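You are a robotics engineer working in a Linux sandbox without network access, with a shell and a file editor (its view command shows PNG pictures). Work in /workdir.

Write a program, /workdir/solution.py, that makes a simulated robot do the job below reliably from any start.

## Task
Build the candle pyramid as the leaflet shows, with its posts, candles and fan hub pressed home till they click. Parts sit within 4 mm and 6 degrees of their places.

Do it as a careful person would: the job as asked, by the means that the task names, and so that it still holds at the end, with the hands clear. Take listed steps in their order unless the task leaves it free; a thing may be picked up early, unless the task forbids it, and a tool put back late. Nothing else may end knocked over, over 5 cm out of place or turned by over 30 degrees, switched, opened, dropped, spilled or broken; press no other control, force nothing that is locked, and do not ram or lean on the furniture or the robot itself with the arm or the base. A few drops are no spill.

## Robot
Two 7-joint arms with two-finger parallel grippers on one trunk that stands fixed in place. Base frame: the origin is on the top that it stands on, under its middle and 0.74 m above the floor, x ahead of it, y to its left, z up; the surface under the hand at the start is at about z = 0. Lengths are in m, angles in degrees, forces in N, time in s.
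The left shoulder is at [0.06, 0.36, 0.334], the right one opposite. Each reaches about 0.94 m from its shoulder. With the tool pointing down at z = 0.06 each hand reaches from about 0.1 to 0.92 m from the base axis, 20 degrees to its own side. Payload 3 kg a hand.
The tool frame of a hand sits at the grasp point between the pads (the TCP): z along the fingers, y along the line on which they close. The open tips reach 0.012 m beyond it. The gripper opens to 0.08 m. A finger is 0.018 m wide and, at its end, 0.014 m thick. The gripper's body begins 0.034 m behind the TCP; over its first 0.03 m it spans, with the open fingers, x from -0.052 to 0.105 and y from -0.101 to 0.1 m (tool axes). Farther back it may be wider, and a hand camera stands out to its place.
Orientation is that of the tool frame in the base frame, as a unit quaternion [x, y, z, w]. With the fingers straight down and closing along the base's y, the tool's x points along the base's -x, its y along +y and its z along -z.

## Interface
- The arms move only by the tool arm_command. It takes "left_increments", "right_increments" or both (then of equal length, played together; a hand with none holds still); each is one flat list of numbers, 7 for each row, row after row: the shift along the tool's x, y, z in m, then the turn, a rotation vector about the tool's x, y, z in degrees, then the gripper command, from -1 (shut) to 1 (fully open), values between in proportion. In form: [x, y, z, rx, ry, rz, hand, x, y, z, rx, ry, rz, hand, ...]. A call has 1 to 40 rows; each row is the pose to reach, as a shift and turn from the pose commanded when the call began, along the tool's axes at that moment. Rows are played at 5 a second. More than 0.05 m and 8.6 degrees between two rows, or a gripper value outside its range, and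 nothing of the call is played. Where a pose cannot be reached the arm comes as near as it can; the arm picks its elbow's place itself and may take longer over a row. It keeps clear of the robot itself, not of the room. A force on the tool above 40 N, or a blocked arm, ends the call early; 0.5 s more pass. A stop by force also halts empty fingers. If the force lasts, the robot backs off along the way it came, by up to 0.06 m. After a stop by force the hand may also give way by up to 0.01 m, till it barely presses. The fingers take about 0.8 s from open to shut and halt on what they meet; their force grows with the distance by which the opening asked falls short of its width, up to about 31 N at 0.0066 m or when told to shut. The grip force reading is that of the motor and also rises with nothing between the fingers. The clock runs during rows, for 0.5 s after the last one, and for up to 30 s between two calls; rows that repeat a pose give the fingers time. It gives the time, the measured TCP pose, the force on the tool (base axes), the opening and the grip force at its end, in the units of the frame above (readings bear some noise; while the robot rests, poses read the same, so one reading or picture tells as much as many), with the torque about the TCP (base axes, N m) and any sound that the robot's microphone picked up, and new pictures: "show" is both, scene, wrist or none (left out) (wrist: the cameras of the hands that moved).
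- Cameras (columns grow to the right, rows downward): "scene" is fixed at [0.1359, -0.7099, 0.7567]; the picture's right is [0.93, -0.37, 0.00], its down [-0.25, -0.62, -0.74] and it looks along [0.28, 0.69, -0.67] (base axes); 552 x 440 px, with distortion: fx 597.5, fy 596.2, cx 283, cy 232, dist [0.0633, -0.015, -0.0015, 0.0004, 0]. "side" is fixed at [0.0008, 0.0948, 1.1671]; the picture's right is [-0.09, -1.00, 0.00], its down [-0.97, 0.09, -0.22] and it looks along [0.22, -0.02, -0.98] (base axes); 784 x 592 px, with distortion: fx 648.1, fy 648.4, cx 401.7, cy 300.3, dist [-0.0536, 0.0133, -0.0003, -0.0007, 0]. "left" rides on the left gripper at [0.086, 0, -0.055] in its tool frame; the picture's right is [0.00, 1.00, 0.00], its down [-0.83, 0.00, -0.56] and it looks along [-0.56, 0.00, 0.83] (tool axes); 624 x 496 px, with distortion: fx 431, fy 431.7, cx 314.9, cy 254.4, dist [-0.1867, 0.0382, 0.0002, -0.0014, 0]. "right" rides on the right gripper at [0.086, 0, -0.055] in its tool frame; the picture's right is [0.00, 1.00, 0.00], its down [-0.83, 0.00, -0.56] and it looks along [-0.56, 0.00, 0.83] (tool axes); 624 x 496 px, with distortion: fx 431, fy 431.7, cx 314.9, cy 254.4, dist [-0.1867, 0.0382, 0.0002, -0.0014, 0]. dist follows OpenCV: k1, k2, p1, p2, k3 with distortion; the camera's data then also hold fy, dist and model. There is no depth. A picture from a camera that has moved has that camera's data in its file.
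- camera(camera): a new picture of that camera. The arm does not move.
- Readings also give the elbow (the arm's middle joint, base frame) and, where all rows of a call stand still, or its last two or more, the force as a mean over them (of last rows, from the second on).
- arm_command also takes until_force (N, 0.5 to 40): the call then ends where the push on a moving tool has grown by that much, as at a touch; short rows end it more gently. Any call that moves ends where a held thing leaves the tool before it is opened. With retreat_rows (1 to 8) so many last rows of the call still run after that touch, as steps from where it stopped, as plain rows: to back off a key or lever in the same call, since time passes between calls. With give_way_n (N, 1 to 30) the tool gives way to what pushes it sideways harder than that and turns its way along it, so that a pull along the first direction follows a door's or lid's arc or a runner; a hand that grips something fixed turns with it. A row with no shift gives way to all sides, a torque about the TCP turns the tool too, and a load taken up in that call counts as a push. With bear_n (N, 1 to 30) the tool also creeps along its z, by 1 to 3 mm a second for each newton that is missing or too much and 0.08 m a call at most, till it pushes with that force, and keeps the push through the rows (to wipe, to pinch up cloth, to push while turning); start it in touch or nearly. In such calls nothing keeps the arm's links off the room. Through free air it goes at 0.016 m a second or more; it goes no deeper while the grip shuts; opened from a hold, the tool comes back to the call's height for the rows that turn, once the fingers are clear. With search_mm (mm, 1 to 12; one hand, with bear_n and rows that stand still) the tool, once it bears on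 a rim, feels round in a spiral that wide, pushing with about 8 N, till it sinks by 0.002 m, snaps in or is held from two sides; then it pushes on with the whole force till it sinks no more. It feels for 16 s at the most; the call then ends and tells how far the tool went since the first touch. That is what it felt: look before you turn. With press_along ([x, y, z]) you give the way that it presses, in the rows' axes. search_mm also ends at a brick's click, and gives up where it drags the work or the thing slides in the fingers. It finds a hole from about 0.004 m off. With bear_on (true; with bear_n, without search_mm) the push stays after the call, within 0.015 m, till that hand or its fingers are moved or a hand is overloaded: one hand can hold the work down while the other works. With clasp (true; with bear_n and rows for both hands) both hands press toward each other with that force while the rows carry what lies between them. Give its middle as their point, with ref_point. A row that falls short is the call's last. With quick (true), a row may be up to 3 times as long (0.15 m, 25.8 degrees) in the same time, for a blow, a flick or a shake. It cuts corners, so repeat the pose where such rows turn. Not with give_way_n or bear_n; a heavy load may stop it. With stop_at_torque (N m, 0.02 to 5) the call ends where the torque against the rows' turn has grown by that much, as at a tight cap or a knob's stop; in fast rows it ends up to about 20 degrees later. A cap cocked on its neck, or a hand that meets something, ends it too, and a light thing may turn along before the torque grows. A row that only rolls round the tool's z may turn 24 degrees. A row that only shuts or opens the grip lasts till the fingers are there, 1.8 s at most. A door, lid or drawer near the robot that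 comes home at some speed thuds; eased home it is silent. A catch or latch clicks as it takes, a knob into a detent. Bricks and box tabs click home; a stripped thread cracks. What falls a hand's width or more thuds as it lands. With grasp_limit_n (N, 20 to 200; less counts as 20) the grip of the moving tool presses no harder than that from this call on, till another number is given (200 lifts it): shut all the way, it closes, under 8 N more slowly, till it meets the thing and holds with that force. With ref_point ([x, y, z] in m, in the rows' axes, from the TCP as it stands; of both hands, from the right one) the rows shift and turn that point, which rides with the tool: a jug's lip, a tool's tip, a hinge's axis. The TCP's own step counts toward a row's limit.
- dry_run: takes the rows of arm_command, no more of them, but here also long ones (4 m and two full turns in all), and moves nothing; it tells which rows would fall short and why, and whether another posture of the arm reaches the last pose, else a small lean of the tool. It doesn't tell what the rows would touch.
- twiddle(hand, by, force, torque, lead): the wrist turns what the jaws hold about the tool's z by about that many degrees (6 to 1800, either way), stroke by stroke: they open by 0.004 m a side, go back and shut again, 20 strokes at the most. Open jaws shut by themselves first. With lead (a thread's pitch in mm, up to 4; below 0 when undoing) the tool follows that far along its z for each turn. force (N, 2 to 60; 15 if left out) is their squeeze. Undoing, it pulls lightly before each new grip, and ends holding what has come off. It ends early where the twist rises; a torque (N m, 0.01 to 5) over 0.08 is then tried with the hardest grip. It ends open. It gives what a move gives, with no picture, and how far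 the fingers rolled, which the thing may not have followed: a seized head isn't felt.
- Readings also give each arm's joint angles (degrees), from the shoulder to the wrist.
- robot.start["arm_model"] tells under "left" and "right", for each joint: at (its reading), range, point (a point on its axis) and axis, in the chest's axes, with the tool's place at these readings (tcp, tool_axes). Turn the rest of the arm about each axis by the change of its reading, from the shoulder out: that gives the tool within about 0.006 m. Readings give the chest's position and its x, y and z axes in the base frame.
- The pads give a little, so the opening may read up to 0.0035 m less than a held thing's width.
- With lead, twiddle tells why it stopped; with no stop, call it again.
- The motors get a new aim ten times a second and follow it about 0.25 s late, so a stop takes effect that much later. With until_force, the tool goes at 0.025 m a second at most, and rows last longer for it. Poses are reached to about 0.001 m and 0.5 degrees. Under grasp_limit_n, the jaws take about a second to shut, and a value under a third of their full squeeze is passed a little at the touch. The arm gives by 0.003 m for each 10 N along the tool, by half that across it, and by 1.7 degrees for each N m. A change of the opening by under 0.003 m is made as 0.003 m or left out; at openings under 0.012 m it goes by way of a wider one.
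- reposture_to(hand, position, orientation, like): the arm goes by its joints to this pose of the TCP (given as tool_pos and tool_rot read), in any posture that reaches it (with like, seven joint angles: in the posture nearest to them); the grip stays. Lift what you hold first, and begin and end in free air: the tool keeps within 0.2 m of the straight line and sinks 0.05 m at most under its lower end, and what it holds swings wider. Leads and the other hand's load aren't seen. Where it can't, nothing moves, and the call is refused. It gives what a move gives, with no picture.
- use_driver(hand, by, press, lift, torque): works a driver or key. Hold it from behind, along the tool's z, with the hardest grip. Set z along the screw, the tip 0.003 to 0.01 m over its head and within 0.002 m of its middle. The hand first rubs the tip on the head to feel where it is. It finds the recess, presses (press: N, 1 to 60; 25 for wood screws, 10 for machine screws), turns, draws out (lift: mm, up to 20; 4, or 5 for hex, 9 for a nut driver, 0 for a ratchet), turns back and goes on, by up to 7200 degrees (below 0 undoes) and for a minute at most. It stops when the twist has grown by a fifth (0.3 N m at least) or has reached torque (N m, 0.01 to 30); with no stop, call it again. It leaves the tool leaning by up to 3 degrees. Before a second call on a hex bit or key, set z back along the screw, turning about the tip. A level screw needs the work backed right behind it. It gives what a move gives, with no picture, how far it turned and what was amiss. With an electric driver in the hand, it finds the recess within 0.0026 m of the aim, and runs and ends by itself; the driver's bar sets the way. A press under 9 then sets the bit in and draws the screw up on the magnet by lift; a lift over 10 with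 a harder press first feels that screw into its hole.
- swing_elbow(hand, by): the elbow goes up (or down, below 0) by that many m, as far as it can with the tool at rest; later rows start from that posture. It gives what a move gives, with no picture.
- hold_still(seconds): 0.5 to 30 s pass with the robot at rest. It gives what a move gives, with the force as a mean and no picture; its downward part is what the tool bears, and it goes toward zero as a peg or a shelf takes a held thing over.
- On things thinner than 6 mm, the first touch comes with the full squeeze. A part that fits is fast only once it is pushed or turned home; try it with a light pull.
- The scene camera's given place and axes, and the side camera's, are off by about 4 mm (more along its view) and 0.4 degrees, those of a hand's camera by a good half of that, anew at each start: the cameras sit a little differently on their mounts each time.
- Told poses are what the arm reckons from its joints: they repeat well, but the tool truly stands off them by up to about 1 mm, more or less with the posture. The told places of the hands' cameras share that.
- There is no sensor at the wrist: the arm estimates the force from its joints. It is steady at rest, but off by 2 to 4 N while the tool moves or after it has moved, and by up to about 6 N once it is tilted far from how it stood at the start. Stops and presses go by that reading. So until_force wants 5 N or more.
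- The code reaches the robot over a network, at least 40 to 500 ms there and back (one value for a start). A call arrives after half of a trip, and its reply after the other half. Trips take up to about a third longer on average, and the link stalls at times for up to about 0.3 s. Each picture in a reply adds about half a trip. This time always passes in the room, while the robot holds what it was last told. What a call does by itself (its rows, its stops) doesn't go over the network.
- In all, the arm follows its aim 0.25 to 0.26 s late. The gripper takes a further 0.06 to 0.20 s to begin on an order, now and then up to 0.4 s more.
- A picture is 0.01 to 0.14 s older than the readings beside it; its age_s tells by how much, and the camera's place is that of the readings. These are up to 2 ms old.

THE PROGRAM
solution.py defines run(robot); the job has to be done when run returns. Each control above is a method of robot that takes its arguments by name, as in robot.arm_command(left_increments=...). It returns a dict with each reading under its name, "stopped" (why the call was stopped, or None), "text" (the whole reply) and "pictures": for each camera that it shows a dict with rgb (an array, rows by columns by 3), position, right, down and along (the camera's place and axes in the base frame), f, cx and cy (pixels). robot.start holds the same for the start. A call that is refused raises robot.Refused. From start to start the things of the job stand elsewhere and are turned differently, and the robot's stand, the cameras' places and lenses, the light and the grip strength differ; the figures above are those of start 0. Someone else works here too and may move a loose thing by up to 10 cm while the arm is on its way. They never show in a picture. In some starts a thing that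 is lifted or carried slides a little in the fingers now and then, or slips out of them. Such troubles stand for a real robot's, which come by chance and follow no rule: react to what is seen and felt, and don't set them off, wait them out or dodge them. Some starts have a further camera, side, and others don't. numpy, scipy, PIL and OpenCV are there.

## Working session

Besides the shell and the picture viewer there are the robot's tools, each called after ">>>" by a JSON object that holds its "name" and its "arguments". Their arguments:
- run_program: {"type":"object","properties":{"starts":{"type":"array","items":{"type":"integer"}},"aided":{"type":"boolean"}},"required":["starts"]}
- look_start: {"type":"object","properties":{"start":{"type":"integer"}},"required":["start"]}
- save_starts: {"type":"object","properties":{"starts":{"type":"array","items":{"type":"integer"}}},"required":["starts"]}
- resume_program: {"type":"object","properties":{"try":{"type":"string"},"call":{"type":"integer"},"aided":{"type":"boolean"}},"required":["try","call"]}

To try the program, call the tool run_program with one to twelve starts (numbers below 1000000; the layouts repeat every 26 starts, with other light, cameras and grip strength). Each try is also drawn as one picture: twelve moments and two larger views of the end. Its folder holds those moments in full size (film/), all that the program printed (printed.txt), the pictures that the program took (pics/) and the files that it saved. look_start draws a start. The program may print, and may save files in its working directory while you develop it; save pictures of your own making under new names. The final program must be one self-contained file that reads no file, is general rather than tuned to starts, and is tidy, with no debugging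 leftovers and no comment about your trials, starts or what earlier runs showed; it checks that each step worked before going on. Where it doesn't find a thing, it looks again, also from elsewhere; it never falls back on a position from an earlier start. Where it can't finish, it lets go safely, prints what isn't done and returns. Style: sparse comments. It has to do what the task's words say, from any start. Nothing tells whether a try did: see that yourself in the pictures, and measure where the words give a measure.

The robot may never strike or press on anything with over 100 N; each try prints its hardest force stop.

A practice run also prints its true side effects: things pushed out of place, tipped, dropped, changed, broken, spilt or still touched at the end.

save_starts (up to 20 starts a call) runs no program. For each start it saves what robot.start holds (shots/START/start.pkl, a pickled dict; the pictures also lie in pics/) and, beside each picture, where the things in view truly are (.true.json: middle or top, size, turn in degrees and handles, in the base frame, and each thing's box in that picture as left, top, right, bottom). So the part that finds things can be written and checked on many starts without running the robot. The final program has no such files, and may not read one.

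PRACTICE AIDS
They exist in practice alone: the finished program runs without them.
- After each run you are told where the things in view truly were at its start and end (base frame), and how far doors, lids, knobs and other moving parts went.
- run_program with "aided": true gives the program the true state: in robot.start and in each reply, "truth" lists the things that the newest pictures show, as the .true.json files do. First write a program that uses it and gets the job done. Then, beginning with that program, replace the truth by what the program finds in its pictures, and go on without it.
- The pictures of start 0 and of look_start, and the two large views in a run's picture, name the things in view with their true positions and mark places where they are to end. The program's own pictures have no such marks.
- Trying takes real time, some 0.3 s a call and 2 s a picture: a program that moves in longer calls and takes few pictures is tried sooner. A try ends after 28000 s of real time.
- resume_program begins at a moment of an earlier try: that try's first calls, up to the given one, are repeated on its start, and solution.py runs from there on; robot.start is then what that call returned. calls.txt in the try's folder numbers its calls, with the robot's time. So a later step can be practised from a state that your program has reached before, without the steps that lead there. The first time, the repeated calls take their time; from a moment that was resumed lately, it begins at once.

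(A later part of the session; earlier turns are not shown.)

```bash
cd /workdir && cat src/i_plan.py src/j_see.py
```

```text
# ---------------------------------------------------------------- choosing grasps and places

@dataclass
class Part:
    """How a kind of part is taken and where it goes; lengths in millimetres."""
    pad: tuple  # the point that the pads close on
    width: float
    azimuths: range
    seat: str
    slots: list
    period: int  # the turn after which it fits its place again
    depth: float  # how far it goes in
    clicks: bool = False


# in the leaflet's order
PARTS = {
    "turntable": Part((0, 0, 183), 5.8, range(0, 360, 30), "base", [shift(z=4 * MM)], 30, 18),
    "post": Part((0, 0, 131), 15, range(0, 360, 30), "base", [shift(*hole * MM, 10 * MM) for hole in POST_HOLES],
                 30, 12, True),
    "bridge": Part((0, 0, 19.5), 33, range(15, 360, 30), "base", [shift(z=147 * MM)], 120, 57),
    "candle": Part((0, 0, 58), 14, range(0, 360, 30), "base", [shift(*hole * MM, 10 * MM) for hole in CANDLE_HOLES],
                   15, 12, True),
    "hub": Part((0, 0, 28.5), 14, range(0, 360, 30), "turntable", [shift(z=185 * MM)], 30, 15, True),
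    "vane": Part((5.8, 0, 13), 12, range(0, 360, 180), "hub", HUB_SLOTS, 360, 11.5),
}
PITCHES = (0, 15, -15, 30, -30, 45, -45, 60, -60, 75, -75, 90, -90)
APPROACH, LIFT = 0.06, 0.05
DETOUR = 3.0  # the cost of setting a part down and taking it anew


@dataclass
class Place:
    seat: Thing
    slot: np.ndarray
    depth: float = 0.0

    @property
    def pose(self):
        return self.seat.pose @ self.slot if self.seat else self.slot


@dataclass
class Grasp:
    """The tool's pose in a thing's frame as the fingers come round it, and once they have squared it."""
    cost: float
    offered: np.ndarray
    shut: np.ndarray
    width: float
    opening: float


@dataclass
class Choice:
    cost: float = np.inf
    joints: np.ndarray = None
    arm: Arm = None
    grasp: Grasp = None
    place: Place = None


def free_places(room, kind, seat, slots):
    part, taken = PARTS[kind], [thing.pose for thing in room.all(kind) if thing.seat is seat]
    return [Place(seat, slot @ turn("z", yaw), part.depth * MM) for slot in slots
            if all(apart(seat.pose @ slot, pose)[0] > 0.012 for pose in taken) for yaw in range(0, 360, part.period)]


def final_places(room, kind):
    return free_places(room, kind, room.the(PARTS[kind].seat), PARTS[kind].slots)


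def spare_places(room, thing):
    """Places where a part can wait to be taken in a better way: its holes in the rack, or free spots on the table."""
    store, slots = STORES.get(thing.kind, (None, []))
    if store == "rack" and room.the(store):
        return free_places(room, thing.kind, room.the(store), slots)
    return table_places(room, thing, resting("vane", 10.8, -18) if thing.kind == "vane" else RESTS[thing.kind][0][0])


def table_places(room, thing, lie):
    others = np.vstack([room.fence] + [other.skin for other in room.things if other is not thing])
    clearance = np.minimum(cKDTree(others[:, :2]).query(room.bare[:, :2])[0], 0.12)
    shoulder = next((arm for arm in room.arms if arm.load), nearest_arms(room, thing.middle)[0]).chain.points[1]
    merit = 10 * clearance - 3 * np.abs(norm((room.bare - shoulder)[:, :2]) - 0.42) - 0.3 * norm(room.bare - thing.middle)
    spots = []
    for spot in room.bare[np.argsort(-merit)]:
        if len(spots) < 3 and all(norm(spot - other) > 0.1 for other in spots):
            spots.append(spot)
    lie = shift(*-apply(lie, thing.shape.middle)[:2], MM - apply(lie, thing.shape.corners)[:, 2].min()) @ lie
    return [Place(None, shift(*spot) @ turn("z", yaw) @ lie) for spot in spots for yaw in range(0, 360, 30)]


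def hover_height(place):
    """How far over its place a part is clear of the pyramid, wherever that may have been pushed."""
    return max(place.depth + 0.06, 0.235 - place.pose[2, 3]) if place.seat else 0.06


def skews(thing):
    """Turns that the closing fingers take out of a vane, so that the hand needn't follow them: cost, turn, width."""
    if thing.kind != "vane" or thing.seat:
        return [(0, np.eye(4), 0)]
    aslant = np.clip(np.degrees(np.arctan(thing.pose[2, 1] / thing.pose[2, 2])), -32, 32)
    block = shift(4 * MM, 0, (8 + 2 * np.sign(thing.pose[2, 2])) * MM)
    return [(2 * abs(share - 0.65) + abs(yaw) / 12, block @ turn("XZ", (-share * aslant, yaw)) @ inv(block),
             0.2 * abs(share * aslant) + 0.4 * abs(yaw))
            for share in ((0.65, 1, 0.3, 0) if abs(aslant) > 8 else (0.65,)) for yaw in (0, 14, -14, 28, -28)]


def grasps(thing):
    """All ways to take a thing, the surest first."""
    part, found, skewed = PARTS[thing.kind], [], skews(thing)
    downhill = bearing(thing.pose[2]) if tilt_of(thing.pose) > 8 and part.period <= 30 else 0
    side = TWINS["vane"][0] if upside_down(thing) else np.eye(4)
    for azimuth, pitch, shallow in itertools.product(part.azimuths, PITCHES, (0, 2.5, 5, 8)):
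        aligned = side @ shift(*np.array(part.pad) * MM) @ turn("ZY", (azimuth + downhill, 180 + pitch))
        shut = aligned @ shift(z=-(3 + shallow) * MM)
        cost = 0.8 * (pitch != 0) + abs(pitch) / 30 + 0.4 * shallow + 0.6 * (thing.kind == "vane" and azimuth == 0)
        if (thing.pose @ shut)[2, 2] < -0.3 and box_gaps(apply(inv(shut), thing.shape.skin), (part.width + 4) * MM).min() > 0:
            found += [Grasp(cost + extra + (margin < 12), skew @ shut, shut, part.width * MM,
                            (part.width + margin + wider) * MM) for margin in (12, 6) for extra, skew, wider in skewed]
    return sorted(found, key=lambda grasp: grasp.cost)


def upside_down(thing):
    return thing.kind == "vane" and thing.pose[2, 2] < 0


class Planner:
    """Weighs the ways in which one arm can take a thing and put it somewhere."""

    def __init__(self, arm, thing):
        self.arm, self.thing, self.width, self.known = arm, thing, PARTS[thing.kind].width * MM, {}
        self.round_thing = Obstacles(arm, [thing], PARKED)
        threaded = arm.room.all("turntable") if thing.kind == "bridge" else []
        self.round_place = Obstacles(arm, [thing, *threaded], PARKED)

    def effort(self, obstacles, poses, opening, slack=0.0):
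        """How awkward and how tight a way through the poses is, and the posture to begin it in."""
        fingers = body = np.inf
        for pose in poses[::-1]:
            fingers, body = np.minimum((fingers, body), obstacles.hand_gaps(pose, opening))
            if fingers < 0.3 * MM - slack or body < 3 * MM - slack:
                return np.inf, None
        postures = self.arm.chain.postures(np.array([*poses[:2], poses[-1]]), 8)
        costs = self.arm.chain.strain(postures).max(0)
        usable = np.argsort(costs)[:8]
        links = obstacles.link_gaps(np.nan_to_num(postures[:, usable]).reshape(-1, 7)).reshape(3, -1).min(0)
        costs = costs[usable] + np.where(links < 0.004, np.inf, 2 * np.maximum(0, 1 - links / 0.03) ** 2)
        tight = 2 * max(0, 1 - body / 0.015) ** 2 + max(0, 1 - fingers / 0.003) ** 2
        repeats = sum(np.less(apart(poses[-1], tried), (0.02, 10)).all() for tried in self.thing.tried)
        return costs.min() + tight + 0.7 * repeats, postures[0, usable[costs.argmin()]]

    def to_take(self, grasp):
        tool = self.thing.pose @ grasp.offered
        poses = [tool @ shift(z=-APPROACH), shift(z=LIFT) @ tool, tool @ shift(z=-APPROACH / 2), tool]
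        return self.effort(self.round_thing, poses, grasp.opening)

    def to_put(self, hold, places, slack=0.0):
        best, tool_in_thing = Choice(), inv(hold)
        for place in places:
            tool, height = place.pose @ tool_in_thing, hover_height(place)
            key = (tool.round(4) + 0.0).tobytes()
                poses = [shift(z=height * share) @ tool for share in (1, 0.6, 0.35, 0.15)] + [tool @ shift(z=-0.025), tool]
                self.known[key] = self.effort(self.round_place, poses, self.width - MM, slack)
            if self.known[key][0] < best.cost:
                best = Choice(*self.known[key], self.arm, None, place)
        return best


def plan_move(room, thing, places, limit=30.0):
    """The arm and the grasp with which a thing gets to one of the places most easily, at a cost under the limit."""
    planners, best = [Planner(arm, thing) for arm in nearest_arms(room, thing.middle)], Choice(limit)
    for grasp, planner in itertools.product(grasps(thing), planners):
        if grasp.cost + 0.3 > best.cost:
            break
        taking, joints = planner.to_take(grasp)
        if grasp.cost + taking + 0.1 < best.cost:
            putting = planner.to_put(inv(grasp.shut), places)
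            if grasp.cost + taking + putting.cost < best.cost:
                best = Choice(grasp.cost + taking + putting.cost, joints, planner.arm, grasp, putting.place)
    return best


def plan_fetch(room, thing):
    """The way to take a part to its place or, where that is much easier, to a place where it can be taken anew."""
    places, before = final_places(room, thing.kind), thing.pose
    direct = plan_move(room, thing, places)
    first = plan_move(room, thing, spare_places(room, thing), direct.cost - DETOUR)
    if not first.arm or not direct.arm:
        return first if first.arm else direct
    thing.pose = first.place.pose
    second = plan_move(room, thing, places, direct.cost - DETOUR - first.cost)
    thing.pose = before
    return first if second.arm else direct


def next_part(room, kind):
    places = final_places(room, kind)
    return min((thing for thing in room.all(kind) if not thing.done),
               key=lambda thing: plan_move(room, thing, places, 2.5).cost + len(thing.tried))


def nearest_arms(room, point):
    return sorted(room.arms, key=lambda arm: norm(arm.chain.points[1] - point))


# ---------------------------------------------------------------- keeping track of things

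def refit(room, thing, shots, spread, starts=None, reaches=(24, 8), least=0.3):
    """Fits a thing, with all that is plugged into it, from each of the starts; keeps the best pose if it is good."""
    shape, blockers = room.compound(thing), room.blockers(thing)
    fits = [fit(shape, start, shots, spread, shift(*start[:3, 3]) if thing.seat else None, reaches, blockers)
            for start in ([thing.pose] if starts is None else starts)]
    best = max(fits, key=lambda found: found.quality + 30 * min(apply(found.pose, shape.corners)[:, 2].min() + 2 * MM, 0))
    if best.quality > least:
        room.move(thing, best.pose)
    return best.quality > least


def views_of(room, point, distance, thing, count=2):
    shots = []
    for arm in sorted(nearest_arms(room, point), key=lambda arm: bool(arm.load)):
        if len(shots) < count:
            arm.other.park()
        while len(shots) < count and (shot := arm.look_at(point, distance, unlike=shots, thing=thing)):
            shots.append(shot)
    return shots


def inspect(room, thing):
    """Takes a close look at a loose thing; tells whether it is where it was thought to be."""
    shots = views_of(room, thing.middle, 0.12 + 1.7 * room.compound(thing).radius, thing)
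    starts = [thing.pose @ twin for twin in (np.eye(4), *TWINS.get(thing.kind, ()))]
    return refit(room, thing, shots, leeway(4, 3, 5, 4), starts, least=0.38)


def still_there(room, thing, shot):
    if thing.seat is None:
        return refit(room, thing, [shot], leeway(2, 0.7, 0.5, 1.5), least=0.38)
    if not refit(room, thing.seat, [shot], leeway(2.5, 0.7, 0.15, 1), least=0.25):
        return False
    refit(room, thing, [shot], leeway(0.3, 0.2, 0.7, 1), reaches=(8,), least=0.2)
    return True


def find_again(room, thing):
    """Looks for a lost thing where it was, then round that spot, then over the whole table."""
    if thing.middle[2] > 0 and inspect(room, thing):
        return note_found(thing)
    spot, shots = thing.middle * (1, 1, 0), []
    table = [np.array([x, y * side, 0]) for targets in SURVEYS for side in (1, -1) for x, y in targets]
    for target in [spot, *sorted(table, key=lambda point: norm(point - spot))]:
        shots = shots[-4:] + views_of(room, target, 0.42, thing)
        known, room.things = room.things, [other for other in room.things if not other.rides_on(thing)]
        found = list(sightings(room, thing.kind, shots, Chart(shots, room.blockers(None), 4 * MM))) if shots else []
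        room.things = known
        for pose, thing.seat in found[:2]:
            room.move(thing, pose)
            if inspect(room, thing):
                return note_found(thing)
    raise Setback(f"the {thing.kind} is nowhere to be seen")


def note_found(thing):
    thing.lost, thing.done = False, thing.done and seated(thing)
    if not seated(thing, 0.008):
        thing.seat = None


def seated(thing, tolerance=0.003):
    """Whether a part stands upright in one of its seat's holes."""
    if not thing.seat:
        return False
    slots = PARTS[thing.kind].slots if thing.seat.kind == PARTS[thing.kind].seat else STORES[thing.kind][1]
    local = inv(thing.seat.pose) @ thing.pose
    return tilt_of(local) < 6 and min(apart(local, slot)[0] for slot in slots) < tolerance


def check_hold(arm, shot):
    """Measures how the load sits in the fingers; returns how far it has slid and turned since the last look."""
    thing, before = arm.load, arm.hold
    if not holding(arm):
        arm.load = None
        raise thing.missed("slipped out of the fingers")
    pads, blockers = shot.tool @ shift(z=3 * MM), arm.room.blockers(thing)
    spread = np.r_[1.5 * MM, 0.5 * MM, 2 * MM, np.radians([1.5, 4, 1])]

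    def fit_from(pose):
        return fit(thing.shape, pose, [shot], spread, pads, (24, 8), blockers)

    stayed = fit_from(shot.tool @ before)
    slid = [fit_from(pads @ shift(z=slide) @ turn("y", pitch) @ inv(pads) @ shot.tool @ before)
            for slide in (-0.005, 0, 0.005, 0.01) for pitch in (-22, -11, 0, 11, 22)]
    best = fit_from(max(slid, key=lambda found: found.quality).pose)
    best = best if best.quality > 1.15 * stayed.quality else stayed
    if best.quality > 0.2:
        arm.hold, thing.pose = inv(shot.tool) @ best.pose, best.pose
    return apart(inv(before), inv(arm.hold))


def holding(arm):
    return arm.reading("gripper_width") > 1.5 * MM


def check_seat(room, seat, shots):
    """Measures where a seat stands; for the hub, which spins freely, also how it is turned."""
    stand = next(thing for thing in room.things if thing.seat is None and seat.rides_on(thing))
    if seat.kind == "hub":
        spun = [seat.pose @ turn("z", yaw) for yaw in range(0, 360, 12)]
        found = any(refit(room, seat, shots, leeway(1.5, 1, 0.4, 4), starts) for starts in (None, spun))
    else:
        found = refit(room, stand, shots, leeway(2.5, 0.7, 0.1, 1.5), [righted(stand.pose)])
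    if not found:
        raise stand.missed()


def check_fitted(room, thing, shots):
    """Makes sure that a part is seen standing in its place."""
    check_seat(room, thing.seat, shots)
    nominal = thing.pose
    if not refit(room, thing, shots, leeway(0.5, 1, 1, 2), least=0.25) or not seated(thing):
        raise thing.missed("is not in its place")
    if thing.kind == "turntable":  # it leans in its bearing until the bridge sets it upright
        thing.pose = nominal


def review(room):
    """Looks at the finished fan, whose vanes only rest in their holes."""
    hub = room.the("hub")
    shots = views_of(room, hub.middle, 0.3, hub)
    for vane in room.all("vane"):
        check_fitted(room, vane, shots)
```

```bash
cd /workdir && cat src/a_geom.py src/b_shapes.py
```

```text
"""Builds the candle pyramid: turntable, posts, bridge, candles, hub and vanes, in the leaflet's order."""
import contextlib
import heapq
import itertools
from dataclasses import dataclass, field
from functools import cached_property, lru_cache

import cv2
import numpy as np
from scipy import ndimage
from scipy.spatial import ConvexHull, cKDTree
from scipy.spatial.transform import Rotation

MM = 1e-3
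HANDS = ("left", "right")
UP = np.array([0.0, 0.0, 1.0])


class Setback(Exception):
    """A step did not work out; it may be tried again."""


# ---------------------------------------------------------------- rigid motions

def shift(x=0.0, y=0.0, z=0.0):
    pose = np.eye(4)
    pose[:3, 3] = x, y, z
    return pose


def rigid(rotation, position=(0, 0, 0)):
    pose = shift(*position)
    pose[:3, :3] = rotation
    return pose


def turn(axis, degrees):
    return rigid(Rotation.from_euler(axis, degrees, degrees=True).as_matrix())


def from_twist(twist):
    return rigid(Rotation.from_rotvec(twist[3:]).as_matrix(), twist[:3])


def to_twist(pose):
    return np.r_[pose[:3, 3], Rotation.from_matrix(pose[:3, :3]).as_rotvec()]


def inv(pose):
    return np.linalg.inv(pose)


def apply(pose, points):
    return np.asarray(points) @ pose[:3, :3].T + pose[:3, 3]


def dot(a, b):
    return np.einsum("...i,...i", a, b)


def norm(vectors):
    return np.sqrt(dot(vectors, vectors))


def unit(vectors):
    vectors = np.asarray(vectors, float)
    return vectors / np.maximum(norm(vectors), 1e-12)[..., None]


def apart(a, b):
    """Distance in metres and angle in degrees between two poses."""
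    twist = to_twist(inv(a) @ b)
    return norm(twist[:3]), np.degrees(norm(twist[3:]))


def tilt_of(pose):
    return np.degrees(np.arccos(np.clip(pose[2, 2], -1, 1)))


def bearing(vector):
    return np.degrees(np.arctan2(vector[1], vector[0]))


def righted(pose, pivot=(0, 0, 0)):
    """The pose after the least turn about one of its own points that sets its z upright."""
    axis = unit(np.cross(pose[:3, 2], UP)) * np.radians(tilt_of(pose))
    rotation = Rotation.from_rotvec(axis).as_matrix() @ pose[:3, :3]
    return rigid(rotation, apply(pose, pivot) - rotation @ np.asarray(pivot, float))


# ---------------------------------------------------------------- shapes

def circle(radius, sides, x=0.0, y=0.0, phase=0.0):
    angles = np.radians(phase) + np.arange(sides) * 2 * np.pi / sides
    return np.c_[x + radius * np.cos(angles), y + radius * np.sin(angles)]


def level(outline, z):
    return np.c_[outline, np.full(len(outline), float(z))]


def oblong(x0, x1, y0, y1):
    return np.array([(x0, y0), (x1, y0), (x1, y1), (x0, y1)], float)


class Shape:
    """A body drawn in millimetres: edges for fitting, convex solids for hiding, a skin for clearance."""

    def __init__(self, spacing=1.5, grain=3.0):
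        self.spacing, self.grain = spacing * MM, grain * MM
        self.edge_rows, self.hulls, self.skin_rows = [], [], []

    def edge(self, a, b, normal_a, normal_b, paint):
        count = max(1, round(norm(b - a) / self.spacing))
        for k in range(count):
            point = a + (b - a) * (k + 0.5) / count
            self.edge_rows.append(np.r_[point, (b - a) / count, normal_a, normal_b, PAINTS.index(paint)])

    def cover(self, a, b, c, d, paint):
        along, across = (np.linspace(0, 1, 2 + int(max(norm(p - q), norm(r - s)) / self.grain * 1.5))
                         for p, q, r, s in ((a, b, c, d), (a, d, b, c)))
        s, t = (grid.reshape(-1, 1) for grid in np.meshgrid(along, across))
        self.skin_rows.append(level((a + s * (b - a)) * (1 - t) + (d + s * (c - d)) * t, PAINTS.index(paint)))

    def loft(self, rings, paint):
        rings = np.array(rings) * MM
        closed = np.concatenate([rings[:1] * 0 + rings[0].mean(0), rings, rings[:1] * 0 + rings[-1].mean(0)])
        after = np.roll(closed, -1, axis=1)
        normals = unit(np.cross(after[1:] - closed[:-1], closed[1:] - after[:-1]))
        for i, j in np.ndindex(normals.shape[:2]):
            self.cover(closed[i, j], after[i, j], after[i + 1, j], closed[i + 1, j], paint)
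            if i > 0:
                self.edge(closed[i, j], after[i, j], normals[i - 1, j], normals[i, j], paint)
            if 0 < i < len(normals) - 1 and normals[i, j - 1] @ normals[i, j] < 0.9999:
                self.edge(closed[i, j], closed[i + 1, j], normals[i, j - 1], normals[i, j], paint)
        for low, high in zip(rings, rings[1:]):
            if norm(low.mean(0) - high.mean(0)) > 1e-6:
                self.hulls.append(np.r_[low, high])
        return self

    def lathe(self, profile, paint, sides=20, x=0.0, y=0.0):
        return self.loft([level(circle(r, sides, x, y), z) for r, z in profile], paint)

    def prism(self, outline, z0, z1, paint, pose=np.eye(4)):
        return self.loft([apply(pose, level(outline, z)) for z in (z0, z1)], paint)

    def mark(self, outline, z, paint):
        """A patch of another colour on an upward face, such as the mouth of a hole."""
        ring = level(outline, z) * MM
        self.skin_rows.append(level(0.75 * ring + 0.25 * ring.mean(0), PAINTS.index(paint)))
        for a, b in zip(ring, np.roll(ring, -1, axis=0)):
            self.edge(a, b, UP, unit(np.cross(b - a, UP)) * 1e-3 - UP, paint)
        return self

    def join(self, other, pose):
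        rows, turned = np.array(other.edge_rows), pose[:3, :3].T
        self.edge_rows += list(np.c_[apply(pose, rows[:, :3]), rows[:, 3:12] @ np.kron(np.eye(3), turned), rows[:, 12]])
        self.hulls += [apply(pose, hull) for hull in other.hulls]
        return self

    @cached_property
    def edges(self):
        rows = np.array(self.edge_rows)
        return rows[:, 0:3], rows[:, 3:6], rows[:, 6:9], rows[:, 9:12], rows[:, 12].astype(int)

    @cached_property
    def planes(self):
        solids = [np.unique(ConvexHull(points).equations.round(6), axis=0) for points in self.hulls]
        return np.vstack(solids), np.cumsum([0] + [len(solid) for solid in solids[:-1]])

    @cached_property
    def corners(self):
        return np.vstack(self.hulls)

    @cached_property
    def middle(self):
        return (self.corners.min(0) + self.corners.max(0)) / 2

    @cached_property
    def radius(self):
        return norm(self.corners - self.middle).max()

    @cached_property
    def skin(self):
        points = np.r_[self.corners, np.vstack(self.skin_rows)[:, :3]]
        return points[np.unique(np.floor(points / self.grain), axis=0, return_index=True)[1]]

    def hides(self, eye, points, swell):
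        """Which lines of sight from the eye to the points pass through the body, grown by swell."""
        hidden = shaded(np.r_[self.middle, self.radius + swell][None], eye, points)
        if hidden.any():
            planes, starts = self.planes
            slope = (points[hidden] - eye) @ planes[:, :3].T + 1e-12
            passage = (swell - planes[:, :3] @ eye - planes[:, 3]) / slope
            enter = np.maximum.reduceat(np.where(slope < 0, passage, 0), starts, axis=1)
            leave = np.minimum.reduceat(np.where(slope > 0, passage, 1), starts, axis=1)
            hidden[hidden] = (np.maximum(enter, 0) < np.minimum(leave, 1)).any(1)
        return hidden


# log(red / green) and log(green / blue) of each material less those of the table, and their spreads
COLOURS = {"pine": (0.135, 0.21, 0.04, 0.07), "walnut": (0.265, 0.1, 0.055, 0.065), "red": (0.64, -0.08, 0.2, 0.09),
           "green": (-0.42, 0.1, 0.16, 0.14), "white": (-0.025, -0.1, 0.018, 0.035), "brass": (0.1, 0.56, 0.08, 0.13),
           "table": (0, 0, 0.015, 0.022), "shade": (0.04, 0.075, 0.018, 0.03), "floor": (0.025, -0.055, 0.013, 0.025)}
PAINTS = (*COLOURS, "dark", "any")
POST_HOLES = circle(60, 3, phase=90)
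CANDLE_HOLES = circle(82, 3, phase=30)
HUB_SLOTS = [turn("z", 60 * k) @ shift(23 * MM, 0, 18 * MM) for k in range(6)]
HOLDER_SLOTS = [turn("z", side) @ shift(18 * MM, y * MM, 24 * MM) for side in (90, -90) for y in (-70, 0, 70)]
STORES = {"post": ("rack", [shift(x, 0, 0.01) for x in (-0.05, 0, 0.05)]), "vane": ("holder", HOLDER_SLOTS),
          "candle": ("rack", [shift(x, -0.05, 0.01) for x in (-0.05, 0, 0.05)]),
          "turntable": ("rack", [shift(0, 0.08, 0.004)])}


def base_shape():
    shape = Shape(2.5, 6).lathe([(100.6, 0), (101.7, 3.5), (101.7, 18.3), (100.9, 20.7), (99.5, 22)], "walnut", 80)
    for x, y in POST_HOLES:
        shape.mark(circle(5, 24, x, y), 22, "dark")
    for x, y in CANDLE_HOLES:
        shape.mark(circle(8.3, 32, x, y), 22.4, "dark").mark(circle(16.1, 48, x, y), 22.4, "brass")
    return shape.mark(circle(4.3, 16), 22.3, "dark").mark(circle(8, 24), 22.3, "any")


def turntable_shape():
    shape = Shape().lathe([(2.2, 0), (3, 1), (3, 22)], "any", 12).lathe([(44, 22), (44, 26)], "white", 64)
    shape.lathe([(6.5, 26), (6.5, 124)], "walnut", 16).lathe([(2.9, 124), (2.9, 198.5), (2, 200)], "any", 12)
    for x, y in circle(28, 3):
        shape.lathe([(11.5, 32), (1.5, 86)], "green", 12, x, y)
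    return shape


def post_shape():
    return Shape().lathe([(2.8, 0), (4, 1.2), (4, 12), (7.9, 12), (7.9, 24.5), (5.4, 28), (7.8, 34), (6.5, 42.5),
                          (6.5, 107.5), (7.8, 115), (5.4, 120), (7.9, 125), (7.9, 137), (3, 137), (3, 147.3),
                          (1.8, 148.8)], "pine", 16)


def candle_shape():
    return Shape().lathe([(5.8, 0), (7, 1.5), (7, 68.5), (2, 78)], "red", 16)


def bridge_shape():
    shape = Shape().prism(circle(17, 12), 8, 22, "walnut").mark(circle(3.8, 20), 20.3, "dark")
    arm = np.array([(0, -12), (65.5, -9.7), (70.5, -6), (70.5, 6), (65.5, 9.7), (0, 12)])
    for x, y in POST_HOLES:
        shape.prism(arm, 0, 8, "walnut", turn("z", bearing((x, y)))).mark(circle(3.5, 16, x, y), 6.8, "any")
    return shape


def hub_shape():
    shape = Shape().prism(circle(35.8, 6, phase=30), 0, 18, "red")
    for k in range(6):
        shape.mark(apply(turn("z", 60 * k), level(oblong(19.9, 26.1, -3.1, 3.1), 0))[:, :2], 17.1, "dark")
    return shape.lathe([(7, 18), (7, 37.7), (3.2, 42), (4.9, 47), (1.1, 54)], "any", 16)


def vane_shape():
    shape = Shape(1.0, 2).prism(oblong(-5, 9.9, -6, 6), 0, 15, "pine")
    shape.prism(oblong(-2.9, 2.9, -2.9, 2.9), -11.5, 0, "pine")
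    angles = np.radians(np.linspace(0, 103, 7))
    half = np.r_[np.c_[80 + 12 * np.cos(angles), 11.5 + 12 * np.sin(angles)], [(9.9, 5.4)]]
    shape.spacing = 2 * MM
    return shape.prism(np.r_[half[::-1] * (1, -1), half], -1.3, 1.3, "pine", shift(z=8) @ turn("x", 30))


def rack_shape():
    return Shape(4, 6).prism(oblong(-74, 74, -74, 124), 0, 22, "pine").mark(circle(3.6, 16, 0, 80), 22, "dark")


def holder_shape():
    shape = Shape(3, 4).prism(oblong(-95, 95, -28, 28), 0, 24, "pine")
    for slot in HOLDER_SLOTS:
        shape.mark(oblong(-2.9, 2.9, -2.9, 2.9) + slot[:2, 3] / MM, 24, "dark")
    return shape


def leaflet_shape():
    return Shape(8, 10).loft([level(oblong(-212, 212, y, y + 2), z) for y, z in ((0, 3), (150, 260))], "white")


def mast_shape():
    shape = Shape(50, 8).lathe([(50, 0), (50, 80)], "any").prism(oblong(-110, 75, -24, 24), 80, 110, "any")
    return shape.loft([level(circle(23, 12, x), z) for x, z in ((0, 110), (-165, 900))], "any")


SHAPES = {"base": base_shape(), "turntable": turntable_shape(), "post": post_shape(), "candle": candle_shape(),
          "bridge": bridge_shape(), "hub": hub_shape(), "vane": vane_shape(), "rack": rack_shape(),
          "holder": holder_shape(), "leaflet": leaflet_shape(), "mast": mast_shape()}


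def hand_boxes(opening):
    """The hand's half on the tool's +y side as boxes (x0, x1, y0, y1, z0, z1) in millimetres, the finger first."""
    gap = opening / 2 / MM
    return np.array([(-8.8, 8.8, gap, gap + 14.5, -23, 11.5), (-10.5, 10.5, gap + 4, gap + 30, -34, -23),
                     (-21, 21, -101, 101, -110, -34), (-52, -20, -17, 17, -82, -43), (73, 113, -22, 22, -85, -46),
                     (20, 90, -12, 12, -102, -64), (-47, 47, -88, 88, -160, -108)])


@lru_cache(maxsize=None)
def fingers_shape(millimetres):
    shape = Shape(50, 50)
    for (x0, x1, y0, y1, z0, z1), side in itertools.product(hand_boxes(millimetres * MM)[:2], (0, 180)):
        shape.loft([apply(turn("z", side), level(oblong(x0 - k, x1 + k, y0, y1 + 8 * k), z))
                    for z, k in ((z0, 2), (z1, 0))], "any")
    return shape
```

```bash
cd /workdir && cat src/c_vision.py src/d_search.py src/e_chain.py
```

```text
# ---------------------------------------------------------------- pictures

MOUNT = rigid(np.c_[(0, 1, 0), unit((-0.8269, 0, -0.5623)), unit((-0.5623, 0, 0.8269))], (0.0857, 0, -0.0543))


@dataclass
class Lens:
    """What is learnt about one camera: how it sits on its mount and how it renders the table's colour."""
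    offset: np.ndarray = field(default_factory=lambda: np.eye(4))
    table: np.ndarray = None

    def learn_table(self, shots):
        tones = np.vstack([shot.tones[:360:4, ::4].reshape(-1, 3) for shot in shots])
        tones = tones[tones[:, 0] > np.percentile(tones[:, 0], 30)]
        counts, a, b = np.histogram2d(*tones[:, 1:].T, 100, [(-0.3, 0.5), (-0.2, 0.6)])
        i, j = np.unravel_index(ndimage.gaussian_filter(counts, (2, 4)).argmax(), counts.shape)
        self.table = np.median(tones[norm(tones[:, 1:] - (a[i], b[j])) < 0.05], axis=0).astype(np.float32)


class Shot:
    def __init__(self, picture, lens):
        self.rgb, self.lens = picture["rgb"], lens
        axes = np.c_[picture["right"], picture["down"], picture["along"]]
        self.told = rigid(Rotation.from_matrix(axes).as_matrix(), picture["position"])
        self.tool = self.told @ inv(MOUNT)
        self.focal = np.array([picture["f"], picture.get("fy", picture["f"])])
        self.centre = np.array([picture["cx"], picture["cy"]])
        self.dist = np.array(picture.get("dist", np.zeros(5)), float)
        self.size = np.array(self.rgb.shape[1::-1])
        self.blockers, self.balls = [], np.zeros((0, 4))

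    @property
    def pose(self):
        return self.told @ self.lens.offset

    @property
    def eye(self):
        return self.pose[:3, 3]

    def project(self, points):
        pose = self.pose
        local = (points - pose[:3, 3]) @ pose[:3, :3]
        depth = np.maximum(local[..., 2], 1e-4)
        x, y = np.clip(local[..., 0] / depth, -2, 2), np.clip(local[..., 1] / depth, -2, 2)
        k1, k2, p1, p2, k3 = self.dist
        r2 = x * x + y * y
        gain = 1 + r2 * (k1 + r2 * (k2 + r2 * k3))
        return self.centre + self.focal * np.stack([x * gain + 2 * p1 * x * y + p2 * (r2 + 2 * x * x),
                                                    y * gain + p1 * (r2 + 2 * y * y) + 2 * p2 * x * y], -1)

    def frames(self, pixels, margin=3):
        return ((pixels > margin) & (pixels < self.size - 1 - margin)).all(-1)

    @cached_property
    def tones(self):
        """Log brightness and the two log colour ratios, which shading leaves alone."""
        r, g, b = cv2.split(np.log(cv2.GaussianBlur(self.rgb.astype(np.float32), (0, 0), 0.7) + 12))
        return np.dstack([(r + 2 * g + b) / 4, r - g, g - b])

    @cached_property
    def signal(self):
        """Colour channels scaled to their grain, in which edges are looked for."""
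        r, g, b = cv2.split(cv2.GaussianBlur(self.rgb.astype(np.float32), (0, 0), 0.6))
        channels = np.dstack([(r + 2 * g + b) / 4, r - g, (r + g) / 2 - b])
        grain = np.median(np.abs(channels[2:] - channels[:-2]), axis=(0, 1))
        return channels / np.hypot(grain, (1.5, 0.7, 0.9)).astype(np.float32)

    @cached_property
    def paints(self):
        """For each pixel, how likely it shows each of the paints."""
        light, a, b = cv2.split(self.tones - self.lens.table)
        odds = np.dstack([(1 + (((a - a0) / da) ** 2 + ((b - b0) / db) ** 2) / 6) ** -4
                          for a0, b0, da, db in COLOURS.values()])
        odds[..., PAINTS.index("white")] *= light > -0.6
        odds /= odds.sum(-1, keepdims=True) + 0.02
        return np.dstack([odds, np.clip(-2 * light - 1.2, 0, 1), np.ones_like(light)])

    def open_view(self, blockers):
        """A mask of the pixels that show neither the robot nor any of the given shapes."""
        mask = np.ones(self.rgb.shape[:2], np.float32)
        solids = [apply(pose, hull) for shape, pose in [*blockers, *self.blockers] for hull in shape.hulls]
        round_ = unit(np.random.default_rng(0).normal(size=(80, 3)))
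        for points in solids + [ball[:3] + 1.1 * ball[3] * round_ for ball in self.balls]:
            points = points[unit(points - self.eye) @ self.pose[:3, 2] > 0.3]
            if len(points) > 2:
                cv2.fillConvexPoly(mask, cv2.convexHull(self.project(points).round().astype(np.int32)), 0)
        return cv2.erode(mask, np.ones((3, 3)), borderValue=0)


def sample(image, pixels):
    pixels = np.asarray(pixels, np.float32)
    return cv2.remap(image, pixels[..., 0], pixels[..., 1], cv2.INTER_LINEAR, borderMode=cv2.BORDER_REPLICATE)


def shaded(balls, eye, points):
    """Which lines of sight from the eye to the points pass through one of the balls."""
    rays, centres = points - eye, balls[:, :3] - eye
    share = np.clip(rays @ centres.T / dot(rays, rays)[:, None], 0, 1)
    return (norm(share[..., None] * rays[:, None] - centres) < balls[:, 3]).any(1)


def paint_at(shot, pixels, paints):
    column, row = np.moveaxis(np.clip(pixels.round().astype(int), 0, shot.size - 1), -1, 0)
    return shot.paints[row, column, paints]


# ---------------------------------------------------------------- fitting shapes to edges

def outline(shape, pose, shot, blockers):
    """Points of the shape's edges that the shot should show, with their pixels, normals, weights and paints."""
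    points, tangents, first, second, paints = shape.edges
    eye = apply(inv(pose), shot.eye)
    front_a, front_b = (((eye - points) * normals).sum(1) > 0 for normals in (first, second))
    bend = (first * second).sum(1)
    rim = (front_a != front_b) & (front_a | (bend > -0.99))
    keep = np.flatnonzero(rim | (front_a & front_b & (bend < 0.3)))
    placed = apply(pose, points[keep])
    keep = keep[shot.frames(shot.project(placed)) & ~shaded(shot.balls, shot.eye, placed)]
    outward = unit(first[keep] + second[keep])
    clear = np.where(bend[keep, None] < -0.99, 2.2 * first[keep], 0.3 * outward) * MM
    seen = ~shape.hides(eye, points[keep] + clear, -0.05 * MM)
    keep, outward = keep[seen], outward[seen]
    for other, where in [*blockers, *shot.blockers]:
        seen = ~other.hides(apply(inv(where), shot.eye), apply(inv(where) @ pose, points[keep]), 0.6 * MM)
        keep, outward = keep[seen], outward[seen]
    pixels, ahead, beside = (shot.project(apply(pose, points[keep] + step))
                             for step in (0, tangents[keep], outward * 0.2 * MM))
    normals = unit(ahead - pixels)[:, ::-1] * (1, -1)
    normals *= np.where(((beside - pixels) * normals).sum(1) < 0, -1, 1)[:, None]
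    weights = np.minimum(norm(ahead - pixels) / 3, 1) * np.where(rim[keep], 1, 0.4)
    return apply(pose, points[keep]), pixels, normals, weights, paints[keep]


class Scan:
    """Edge strength along the normals of a shape's outline, and how the outline moves with the shape."""

    def __init__(self, shape, pose, shots, frame, reach, blockers=()):
        self.step = 0.5 if reach <= 8 else 1.0
        self.offsets = np.arange(-reach, reach + self.step / 2, self.step)
        parts = [self.along_normals(shot, frame, *outline(shape, pose, shot, blockers)) for shot in shots]
        self.owner = np.concatenate([np.full(len(part[0]), k) for k, part in enumerate(parts)])
        self.weights, self.slope, self.support, self.motion, self.lens_motion = map(np.concatenate, zip(*parts))

    def along_normals(self, shot, frame, points, pixels, normals, weights, paints):
        if not len(points):
            return weights, *np.zeros((2, 0, len(self.offsets))), *np.zeros((2, 0, 6))
        lines = pixels[:, None] + normals[:, None] * self.offsets[:, None]
        across, along = normals[:, None], normals[:, None, ::-1] * (1, -1)
        change = sum(sample(shot.signal, lines + k * along + across * 0.75)
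                     - sample(shot.signal, lines + k * along - across * 0.75) for k in (-1.5, 0, 1.5)) / 3
        drift = sample(shot.signal, lines + along * 1.5) - sample(shot.signal, lines - along * 1.5)
        slope = norm(change)
        support = slope ** 2 / (slope ** 2 + 2 * norm(drift) ** 2 + 16)
        support *= (slope / (ndimage.maximum_filter1d(slope, int(4 / self.step) + 1) + 1e-6)) ** 2
        support *= 0.3 + 0.7 * paint_at(shot, lines - across * 2, paints[:, None])
        gradient = np.stack([((shot.project(points + 1e-4 * axis) - pixels) * normals).sum(1) / 1e-4
                             for axis in np.eye(3)], 1)
        own, lens = (np.c_[gradient @ f[:3, :3], np.cross(points - f[:3, 3], gradient) @ f[:3, :3]]
                     for f in (frame, shot.pose))
        return weights, slope, support, own, -lens

    def search(self, start, spread):
        """The best twist within the spread, by sampling ever more narrowly round the best samples."""
        rng = np.random.default_rng(0)
        rows = rng.permutation(len(self.weights))[:350]
        motion, weights = self.motion[rows] * spread / self.step, self.weights[rows] / self.weights[rows].sum()
        samples = rng.normal(size=(1500, 6)) * rng.uniform(0.2, 1.3, (1500, 1))
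        for blur in np.geomspace(len(self.offsets) / 14, 1.0, 6):
            support = np.pad(ndimage.gaussian_filter1d(self.support[rows], blur), ((0, 0), (1, 1)))
            columns = np.clip((samples @ motion.T + support.shape[1] / 2).astype(int), 0, support.shape[1] - 1)
            score = support[np.arange(len(rows)), columns] @ weights
            score *= np.exp(-0.006 * ((samples + start / spread) ** 2).sum(1))
            best = samples[np.argsort(-score)[:40]]
            a, b, c = rng.integers(0, 40, (3, 700))
            samples = np.r_[best, best[a // 2] + rng.uniform(0.1, 0.8, (700, 1)) * (best[b] - best[c])]
        return best[0] * spread

    def matches(self, expected, width):
        """For each normal, the offset of the likeliest edge near the expected one, and its support."""
        left, middle, right = self.slope[:, :-2], self.slope[:, 1:-1], self.slope[:, 2:]
        peak = (middle > left) & (middle >= right)
        offsets = self.offsets[1:-1] + peak * self.step * (left - right) / (2 * (left - 2 * middle + right) - 1e-9)
        score = peak * self.support[:, 1:-1] * np.exp(-0.5 * ((offsets - expected[:, None]) / width) ** 2)
        pick = np.arange(len(score)), score.argmax(1)
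        return offsets[pick], score[pick]

    def solve(self, motion, start, spread, widths):
        twist = np.zeros(len(spread))
        for width in widths:
            offsets, support = self.matches(motion @ twist, width)
            weighted = motion.T * (self.weights * support * 0.5)
            twist = np.linalg.solve(weighted @ motion + np.diag(spread ** -2.0),
                                    weighted @ offsets - start / spread ** 2)
        return twist


@dataclass
class Fit:
    pose: np.ndarray
    quality: float = 0.0
    per_shot: tuple = (0.0,)


def leeway(xy, z, tilt, yaw):
    """Standard deviations, given in millimetres and degrees, as a twist."""
    return np.r_[np.array([xy, xy, z]) * MM, np.radians([tilt, tilt, yaw])]


def fit(shape, pose, shots, spread, frame=None, reaches=(24, 8), blockers=()):
    """Refines a pose, known to the spread in the frame's axes, until the shape's edges lie on the pictures'."""
    if frame is None:
        frame = shift(*apply(pose, shape.middle))
    twist, moved = np.zeros(6), pose
    if not shots:
        return Fit(pose)
    for reach in (*reaches, 4, 3):
        scan = Scan(shape, moved, shots, frame @ shift(*twist[:3]), reach, blockers)
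        if scan.weights.sum() < 8:
            return Fit(pose, 0.0, (0.0,) * len(shots))
        if reach > 4:
            step = scan.search(twist, spread * min(1, reach / reaches[0]))
        else:
            step = scan.solve(scan.motion, twist, spread, (2, 1.5, 1, 1) if reach == 4 else (1, 0.8, 0.8))
        twist = twist + step
        moved = frame @ from_twist(twist) @ inv(frame) @ pose
    support = scan.matches(scan.motion @ step, 1.2)[1] * scan.weights
    per_shot = [support[scan.owner == k].sum() / max(scan.weights[scan.owner == k].sum(), 8) for k in range(len(shots))]
    return Fit(moved, support.sum() / scan.weights.sum(), tuple(per_shot))


def calibrate(lens, base, shots, blockers=()):
    """Finds the camera's true seat on its mount from several views of the base; returns the base's fit."""
    shape = SHAPES["base"]
    seen = [fit(shape, base, [shot], leeway(5, 4, 0.5, 2), blockers=blockers) for shot in shots]
    good = [(shot, inv(shot.pose) @ found.pose) for shot, found in zip(shots, seen) if found.quality > 0.35]
    if len(good) < 3:
        return Fit(base)
    spread = np.r_[leeway(20, 0.4, 0.03, 10), leeway(3, 3, 0.3, 0.3)]
    shots, before, rows, gaps = [shot for shot, _ in good], lens.offset, [], []
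    for shot, relative in good:
        turned = shot.pose[:3, :3]
        rows.append(np.c_[np.eye(3), -turned] / MM)
        gaps.append(((shot.pose @ relative)[:3, 3] - base[:3, 3]) / MM)
    rough = np.linalg.lstsq(np.vstack([*rows, np.diag(1 / spread[[0, 1, 2, 6, 7, 8]])]),
                            np.r_[np.concatenate(gaps), np.zeros(6)], rcond=None)[0]
    lens.offset = before @ shift(*rough[3:])
    pose = rigid(righted(good[0][0].pose @ good[0][1])[:3, :3], base[:3, 3] + rough[:3])
    for reach, widths in ((8, (4, 3, 2)), (4, (2, 1.5, 1)), (3, (1, 0.8, 0.8))):
        frame = shift(*pose[:3, 3])
        scan = Scan(shape, pose, shots, frame, reach, blockers)
        start = np.r_[0, 0, pose[2, 3], np.cross(UP, pose[:3, 2]), to_twist(lens.offset)]
        step = scan.solve(np.c_[scan.motion, scan.lens_motion], start, spread, widths)
        pose, lens.offset = frame @ from_twist(step[:6]) @ inv(frame) @ pose, lens.offset @ from_twist(step[6:])
    return fit(shape, pose, shots, leeway(1, 0.1, 0.01, 1), reaches=(), blockers=blockers)


# ---------------------------------------------------------------- searching the table

def resting(kind, pitch=0.0, roll=0.0, yaw=0.0):
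    pose = turn("y", pitch) @ turn("x", roll) @ turn("z", yaw)
    return shift(z=-apply(pose, SHAPES[kind].corners)[:, 2].min()) @ pose


# the ways in which each thing can lie on the table, with the turn after which it looks the same again
RESTS = {
    "leaflet": [(turn("z", yaw), 90) for yaw in (45, 135, 225, 315)],
    "base": [(np.eye(4), 120)], "rack": [(np.eye(4), 180)], "holder": [(np.eye(4), 180)],
    "turntable": [(np.eye(4), 120)] + [(resting("turntable", pitch, 0, yaw), 360)
                                       for pitch in (27.8, 103.4) for yaw in (0, 30, 60, 90)],
    "bridge": [(np.eye(4), 120), (resting("bridge", 180), 120)],
    "hub": [(np.eye(4), 60), (resting("hub", 90), 360), (resting("hub", 129.7), 360)],
    "post": [(resting("post", 90), 360)], "candle": [(resting("candle", 90), 360), (np.eye(4), 1)],
    "vane": [(resting("vane", 10.8, -30), 360)],
}
# turns after which a thing looks nearly the same
TWINS = {"vane": [shift(z=0.016) @ turn("x", 180)], "post": [shift(z=0.149) @ turn("x", 180)],
         "candle": [shift(z=0.073) @ turn("x", 180)], "bridge": [shift(z=0.022) @ turn("y", 180)],
         "base": [turn("z", 120), turn("z", 240)], "rack": [shift(y=0.05) @ turn("z", 180)], "holder": [turn("z", 180)]}


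class Chart:
    """The paints that several pictures agree on, in level layers over the table, with known things left out."""

    def __init__(self, shots, blockers, cell):
        self.shots, self.cell, self.layers = shots, cell, {}
        self.masks = [shot.open_view(blockers) for shot in shots]
        spots = np.array([shot.eye - shot.pose[:3, 2] * shot.eye[2] / min(shot.pose[2, 2], -0.4) for shot in shots])
        low, high = np.maximum(spots[:, :2].min(0) - 0.36, (-0.1, -1.2)), spots[:, :2].max(0) + 0.36
        self.grid = np.stack(np.meshgrid(*map(np.arange, low, high, (cell, cell)), [0.0], indexing="ij"), -1)[:, :, 0]

    def layer(self, height):
        index = round(height / self.cell / 2.5)
        if index not in self.layers:
            total, count = 0.03, 0.1
            for shot, mask in zip(self.shots, self.masks):
                pixels = shot.project(self.grid + UP * index * self.cell * 2.5)
                seen = sample(mask, pixels)[..., None]
                total, count = total + seen * sample(shot.paints, pixels), count + seen
            self.layers[index] = np.pad(np.moveaxis(total / count, -1, 0), ((0, 0), (60, 60), (60, 60)), constant_values=0.3)
        return self.layers[index]

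    def probes(self, shape, pose):
        """Points that should show a paint of the shape and points round it that should not, with their weights."""
        rng, rows = np.random.default_rng(0), np.vstack(shape.skin_rows)
        rows = rows[rows[:, 3] < PAINTS.index("table")]
        rows = rows[np.unique(np.floor(rows / shape.grain), axis=0, return_index=True)[1]]
        rows[:, :3] = apply(pose, rows[:, :3])
        share = np.bincount(rows[:, 3].astype(int))[rows[:, 3].astype(int)] ** -0.6
        inside = rng.choice(rows, 90, p=share / share.sum())
        outside = rng.choice(rows, 4000) + np.c_[3 * self.cell * unit(rng.normal(size=(4000, 2))), np.zeros((4000, 2))]
        outside = outside[cKDTree(rows[:, :2]).query(outside[:, :2])[0] > 1.7 * self.cell][:60]
        return np.r_[level(inside, 1 / len(inside)), level(outside, -1 / len(outside))]

    def guesses(self, kind, rests, least):
        """Poses at which the colours suggest such a thing, the likeliest first."""
        shape, (rows, columns), found = SHAPES[kind], self.grid.shape[:2], []
        for rest, period in rests:
            rest = shift(*-apply(rest, shape.middle)[:2] * (kind != "bridge")) @ rest
            probes = self.probes(shape, rest)
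            maps = [self.layer(z)[int(paint)] for _, _, z, paint, _ in probes]
            best, best_yaw = np.full((2, rows, columns), -1, np.float32)
            for yaw in np.arange(0, period, np.clip(np.degrees(1.6 * self.cell / norm(probes[:, :2]).max()), 3, 10)):
                score = np.zeros((rows, columns), np.float32)
                steps = (apply(turn("z", yaw), probes[:, :3])[:, :2] / self.cell).round().astype(int) + 60
                for values, (i, j), weight in zip(maps, steps, probes[:, 4]):
                    cv2.scaleAdd(values[i:i + rows, j:j + columns], weight, score, score)
                best_yaw[score > best], best = yaw, np.maximum(score, best)
            for i, j in np.argwhere((best == ndimage.maximum_filter(best, 9)) & (best > least)):
                found.append((best[i, j], shift(*self.grid[i, j]) @ turn("z", best_yaw[i, j]) @ rest))
        return sorted(found, key=lambda guess: -guess[0])


# ---------------------------------------------------------------- arm geometry

def crossing(axis):
    x, y, z = axis
    return np.array([(0, -z, y), (z, 0, -x), (-y, x, 0)])


def spin(axis, angles):
    cross, angles = crossing(axis), np.asarray(angles)[..., None, None]
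    return np.eye(3) + np.sin(angles) * cross + (1 - np.cos(angles)) * (cross @ cross)


def times(matrices, vectors):
    return (matrices @ vectors[..., None])[..., 0]


def angle_about(axis, u, v):
    return np.arctan2(dot(u, v @ crossing(axis)), dot(u, v) - (u @ axis) * (v @ axis))


def angles_for(axis, u, v, product):
    """The two turns of u about the axis that give it this dot product with v; NaN where there are none."""
    with np.errstate(invalid="ignore", divide="ignore"):
        half = np.arccos((product - (u @ axis) * (v @ axis)) / norm(u @ crossing(axis)) / norm(v @ crossing(axis)))
    return angle_about(axis, u, v)[..., None] + half[..., None] * (1, -1)


class Chain:
    """Kinematics of a seven-joint arm whose joints 1 to 3 meet at the shoulder and 5 and 6 at the wrist."""

    def __init__(self, start, hand):
        model, chest = start["arm_model"][hand], rigid(np.transpose(start["chest axes"]), start["chest position"])
        self.zero, self.limits = np.radians(model["at"]), np.radians(model["range"])
        self.limits[3, 0], self.limits[5, 1] = np.radians([14, 138])  # neither stretched out nor folded on the forearm
        self.points, self.axes = apply(chest, model["point"]), unit(model["axis"] @ chest[:3, :3].T)
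        self.tcp = chest @ rigid(Rotation.from_matrix(np.transpose(model["tool_axes"])).as_matrix(), model["tcp"])
        _, shoulder, upper, elbow, wrist, _, head = self.points
        across, hinge, forward = *self.axes[[1, 3]], self.tcp[:3, 2]
        inward = self.axes[5] * (-1 if hand == "left" else 1)
        forearm = wrist + self.axes[4] * (self.axes[4] @ (elbow - wrist))
        foot = shoulder * (1, 1, 0)
        balls = [(0, foot + (x, y, 0.03), 0.068) for x in (0, -0.09) for y in (-0.03, 0.03)]
        balls += [(0, foot + (0, 0, z), 0.064) for z in (0.09, 0.14, 0.19, 0.25)]
        balls += [(1, shoulder + k * across, 0.062) for k in (-0.07, 0, 0.07)]
        balls += [(2, shoulder + k * (upper - shoulder), 0.065) for k in (0.3, 0.55, 0.8)]
        balls += [(3, elbow + k * hinge, 0.06) for k in (-0.05, 0.05)]
        balls += [(4, forearm + k * (wrist - forearm), 0.06) for k in (0.15, 0.35, 0.5)]
        balls += [(5, forearm + k * (wrist - forearm) + 0.09 * k * inward, 0.05) for k in (0.55, 0.7, 0.85)]
        balls += [(5, wrist + k * inward, 0.055) for k in (0, 0.04, 0.08)]
        balls += [(6, head + (k + (wrist - head) @ forward) * forward, 0.05) for k in (-0.015, 0.025, 0.06)]
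        self.links, self.centres, self.radii = map(np.array, zip(*balls))

    def frames(self, joints):
        frames = [np.broadcast_to(np.eye(4), (*joints.shape[:-1], 4, 4))]
        for axis, point, angle in zip(self.axes, self.points, np.moveaxis(joints - self.zero, -1, 0)):
            step = frames[0].copy()
            step[..., :3, :3] = spin(axis, angle)
            step[..., :3, 3] = point - step[..., :3, :3] @ point
            frames.append(frames[-1] @ step)
        return np.stack(frames, -3)

    def tool(self, joints):
        return self.frames(joints)[..., 7, :, :] @ self.tcp

    def balls(self, joints):
        frames = self.frames(joints)[..., self.links, :, :]
        return times(frames[..., :3, :3], self.centres) + frames[..., :3, 3]

    def postures(self, poses, step=6):
        """All postures for each pose, with the last joint taken in steps of so many degrees; NaN if out of reach."""
        a1, a2, a3, a4, a5, a6, a7 = self.axes
        _, shoulder, _, elbow, wrist, _, head = self.points
        motion = np.reshape(poses, (-1, 1, 4, 4)) @ inv(self.tcp)
        d7 = np.arange(*self.limits[6], np.radians(step)) - self.zero[6]
        link = motion[..., :3, :3] @ spin(a7, -d7)
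        back = shoulder - motion[..., :3, 3] - motion[..., :3, :3] @ head - link @ (wrist - head)
        u, v = wrist - elbow, shoulder - elbow
        d4 = angles_for(a4, u, v, (u @ u + v @ v - dot(back, back)) / 2)[..., 1]
        p, r = times(link.swapaxes(-1, -2), back), spin(a4, -d4) @ v - u
        d6 = angles_for(a6, p, a5, r @ a5)
        d5 = angle_about(a5, times(spin(a6, d6), p[:, :, None]), r[:, :, None])
        ball = link[:, :, None] @ spin(a6, -d6) @ spin(a5, -d5) @ spin(a4, -d4)[:, :, None]
        d2 = angles_for(a2, a3, a1, ball @ a3 @ a1)
        d1 = angle_about(a1, spin(a2, d2) @ a3, (ball @ a3)[..., None, :])
        d3 = angle_about(a3, (a1 @ ball)[..., None, :], a1 @ spin(a2, d2))
        joints = np.stack(np.broadcast_arrays(d1, d2, d3, d4[..., None, None], d5[..., None], d6[..., None],
                                              d7[:, None, None]), -1) + self.zero
        middle = self.limits.mean(1)
        joints = (joints - middle + np.pi) % (2 * np.pi) - np.pi + middle
        first = np.abs(joints[..., 0, 2:3]) < np.abs(joints[..., 1, 2:3])
        return np.where(first, joints[..., 0, :], joints[..., 1, :]).reshape(len(motion), -1, 7)

    def strain(self, joints):
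        """How awkward postures are; infinite beyond the joints' ranges."""
        spare = np.degrees(np.minimum(joints - self.limits[:, 0], self.limits[:, 1] - joints))
        cost = (joints - np.radians([0, 0, 0, 110, 0, 60, -20])) ** 2 @ (0.05, 0.03, 0.6, 0.05, 0.25, 0.12, 0.03)
        cost += (np.maximum(0, 1 - spare / 22) ** 2).sum(-1) * 2
        cost += (np.maximum(0, np.degrees(joints[..., :2]) - 45) ** 2).sum(-1) / 250
        return np.where(spare.min(-1) > 3, cost, np.inf)

    def nearest(self, pose, joints):
        """The easy posture for the pose that lies nearest to the given one, or None."""
        options = self.postures(pose, 1)[0]
        cost = np.nan_to_num(((options - joints) ** 2).sum(1)) + 0.3 * self.strain(options)
        return options[cost.argmin()] if np.isfinite(cost.min()) else None
```

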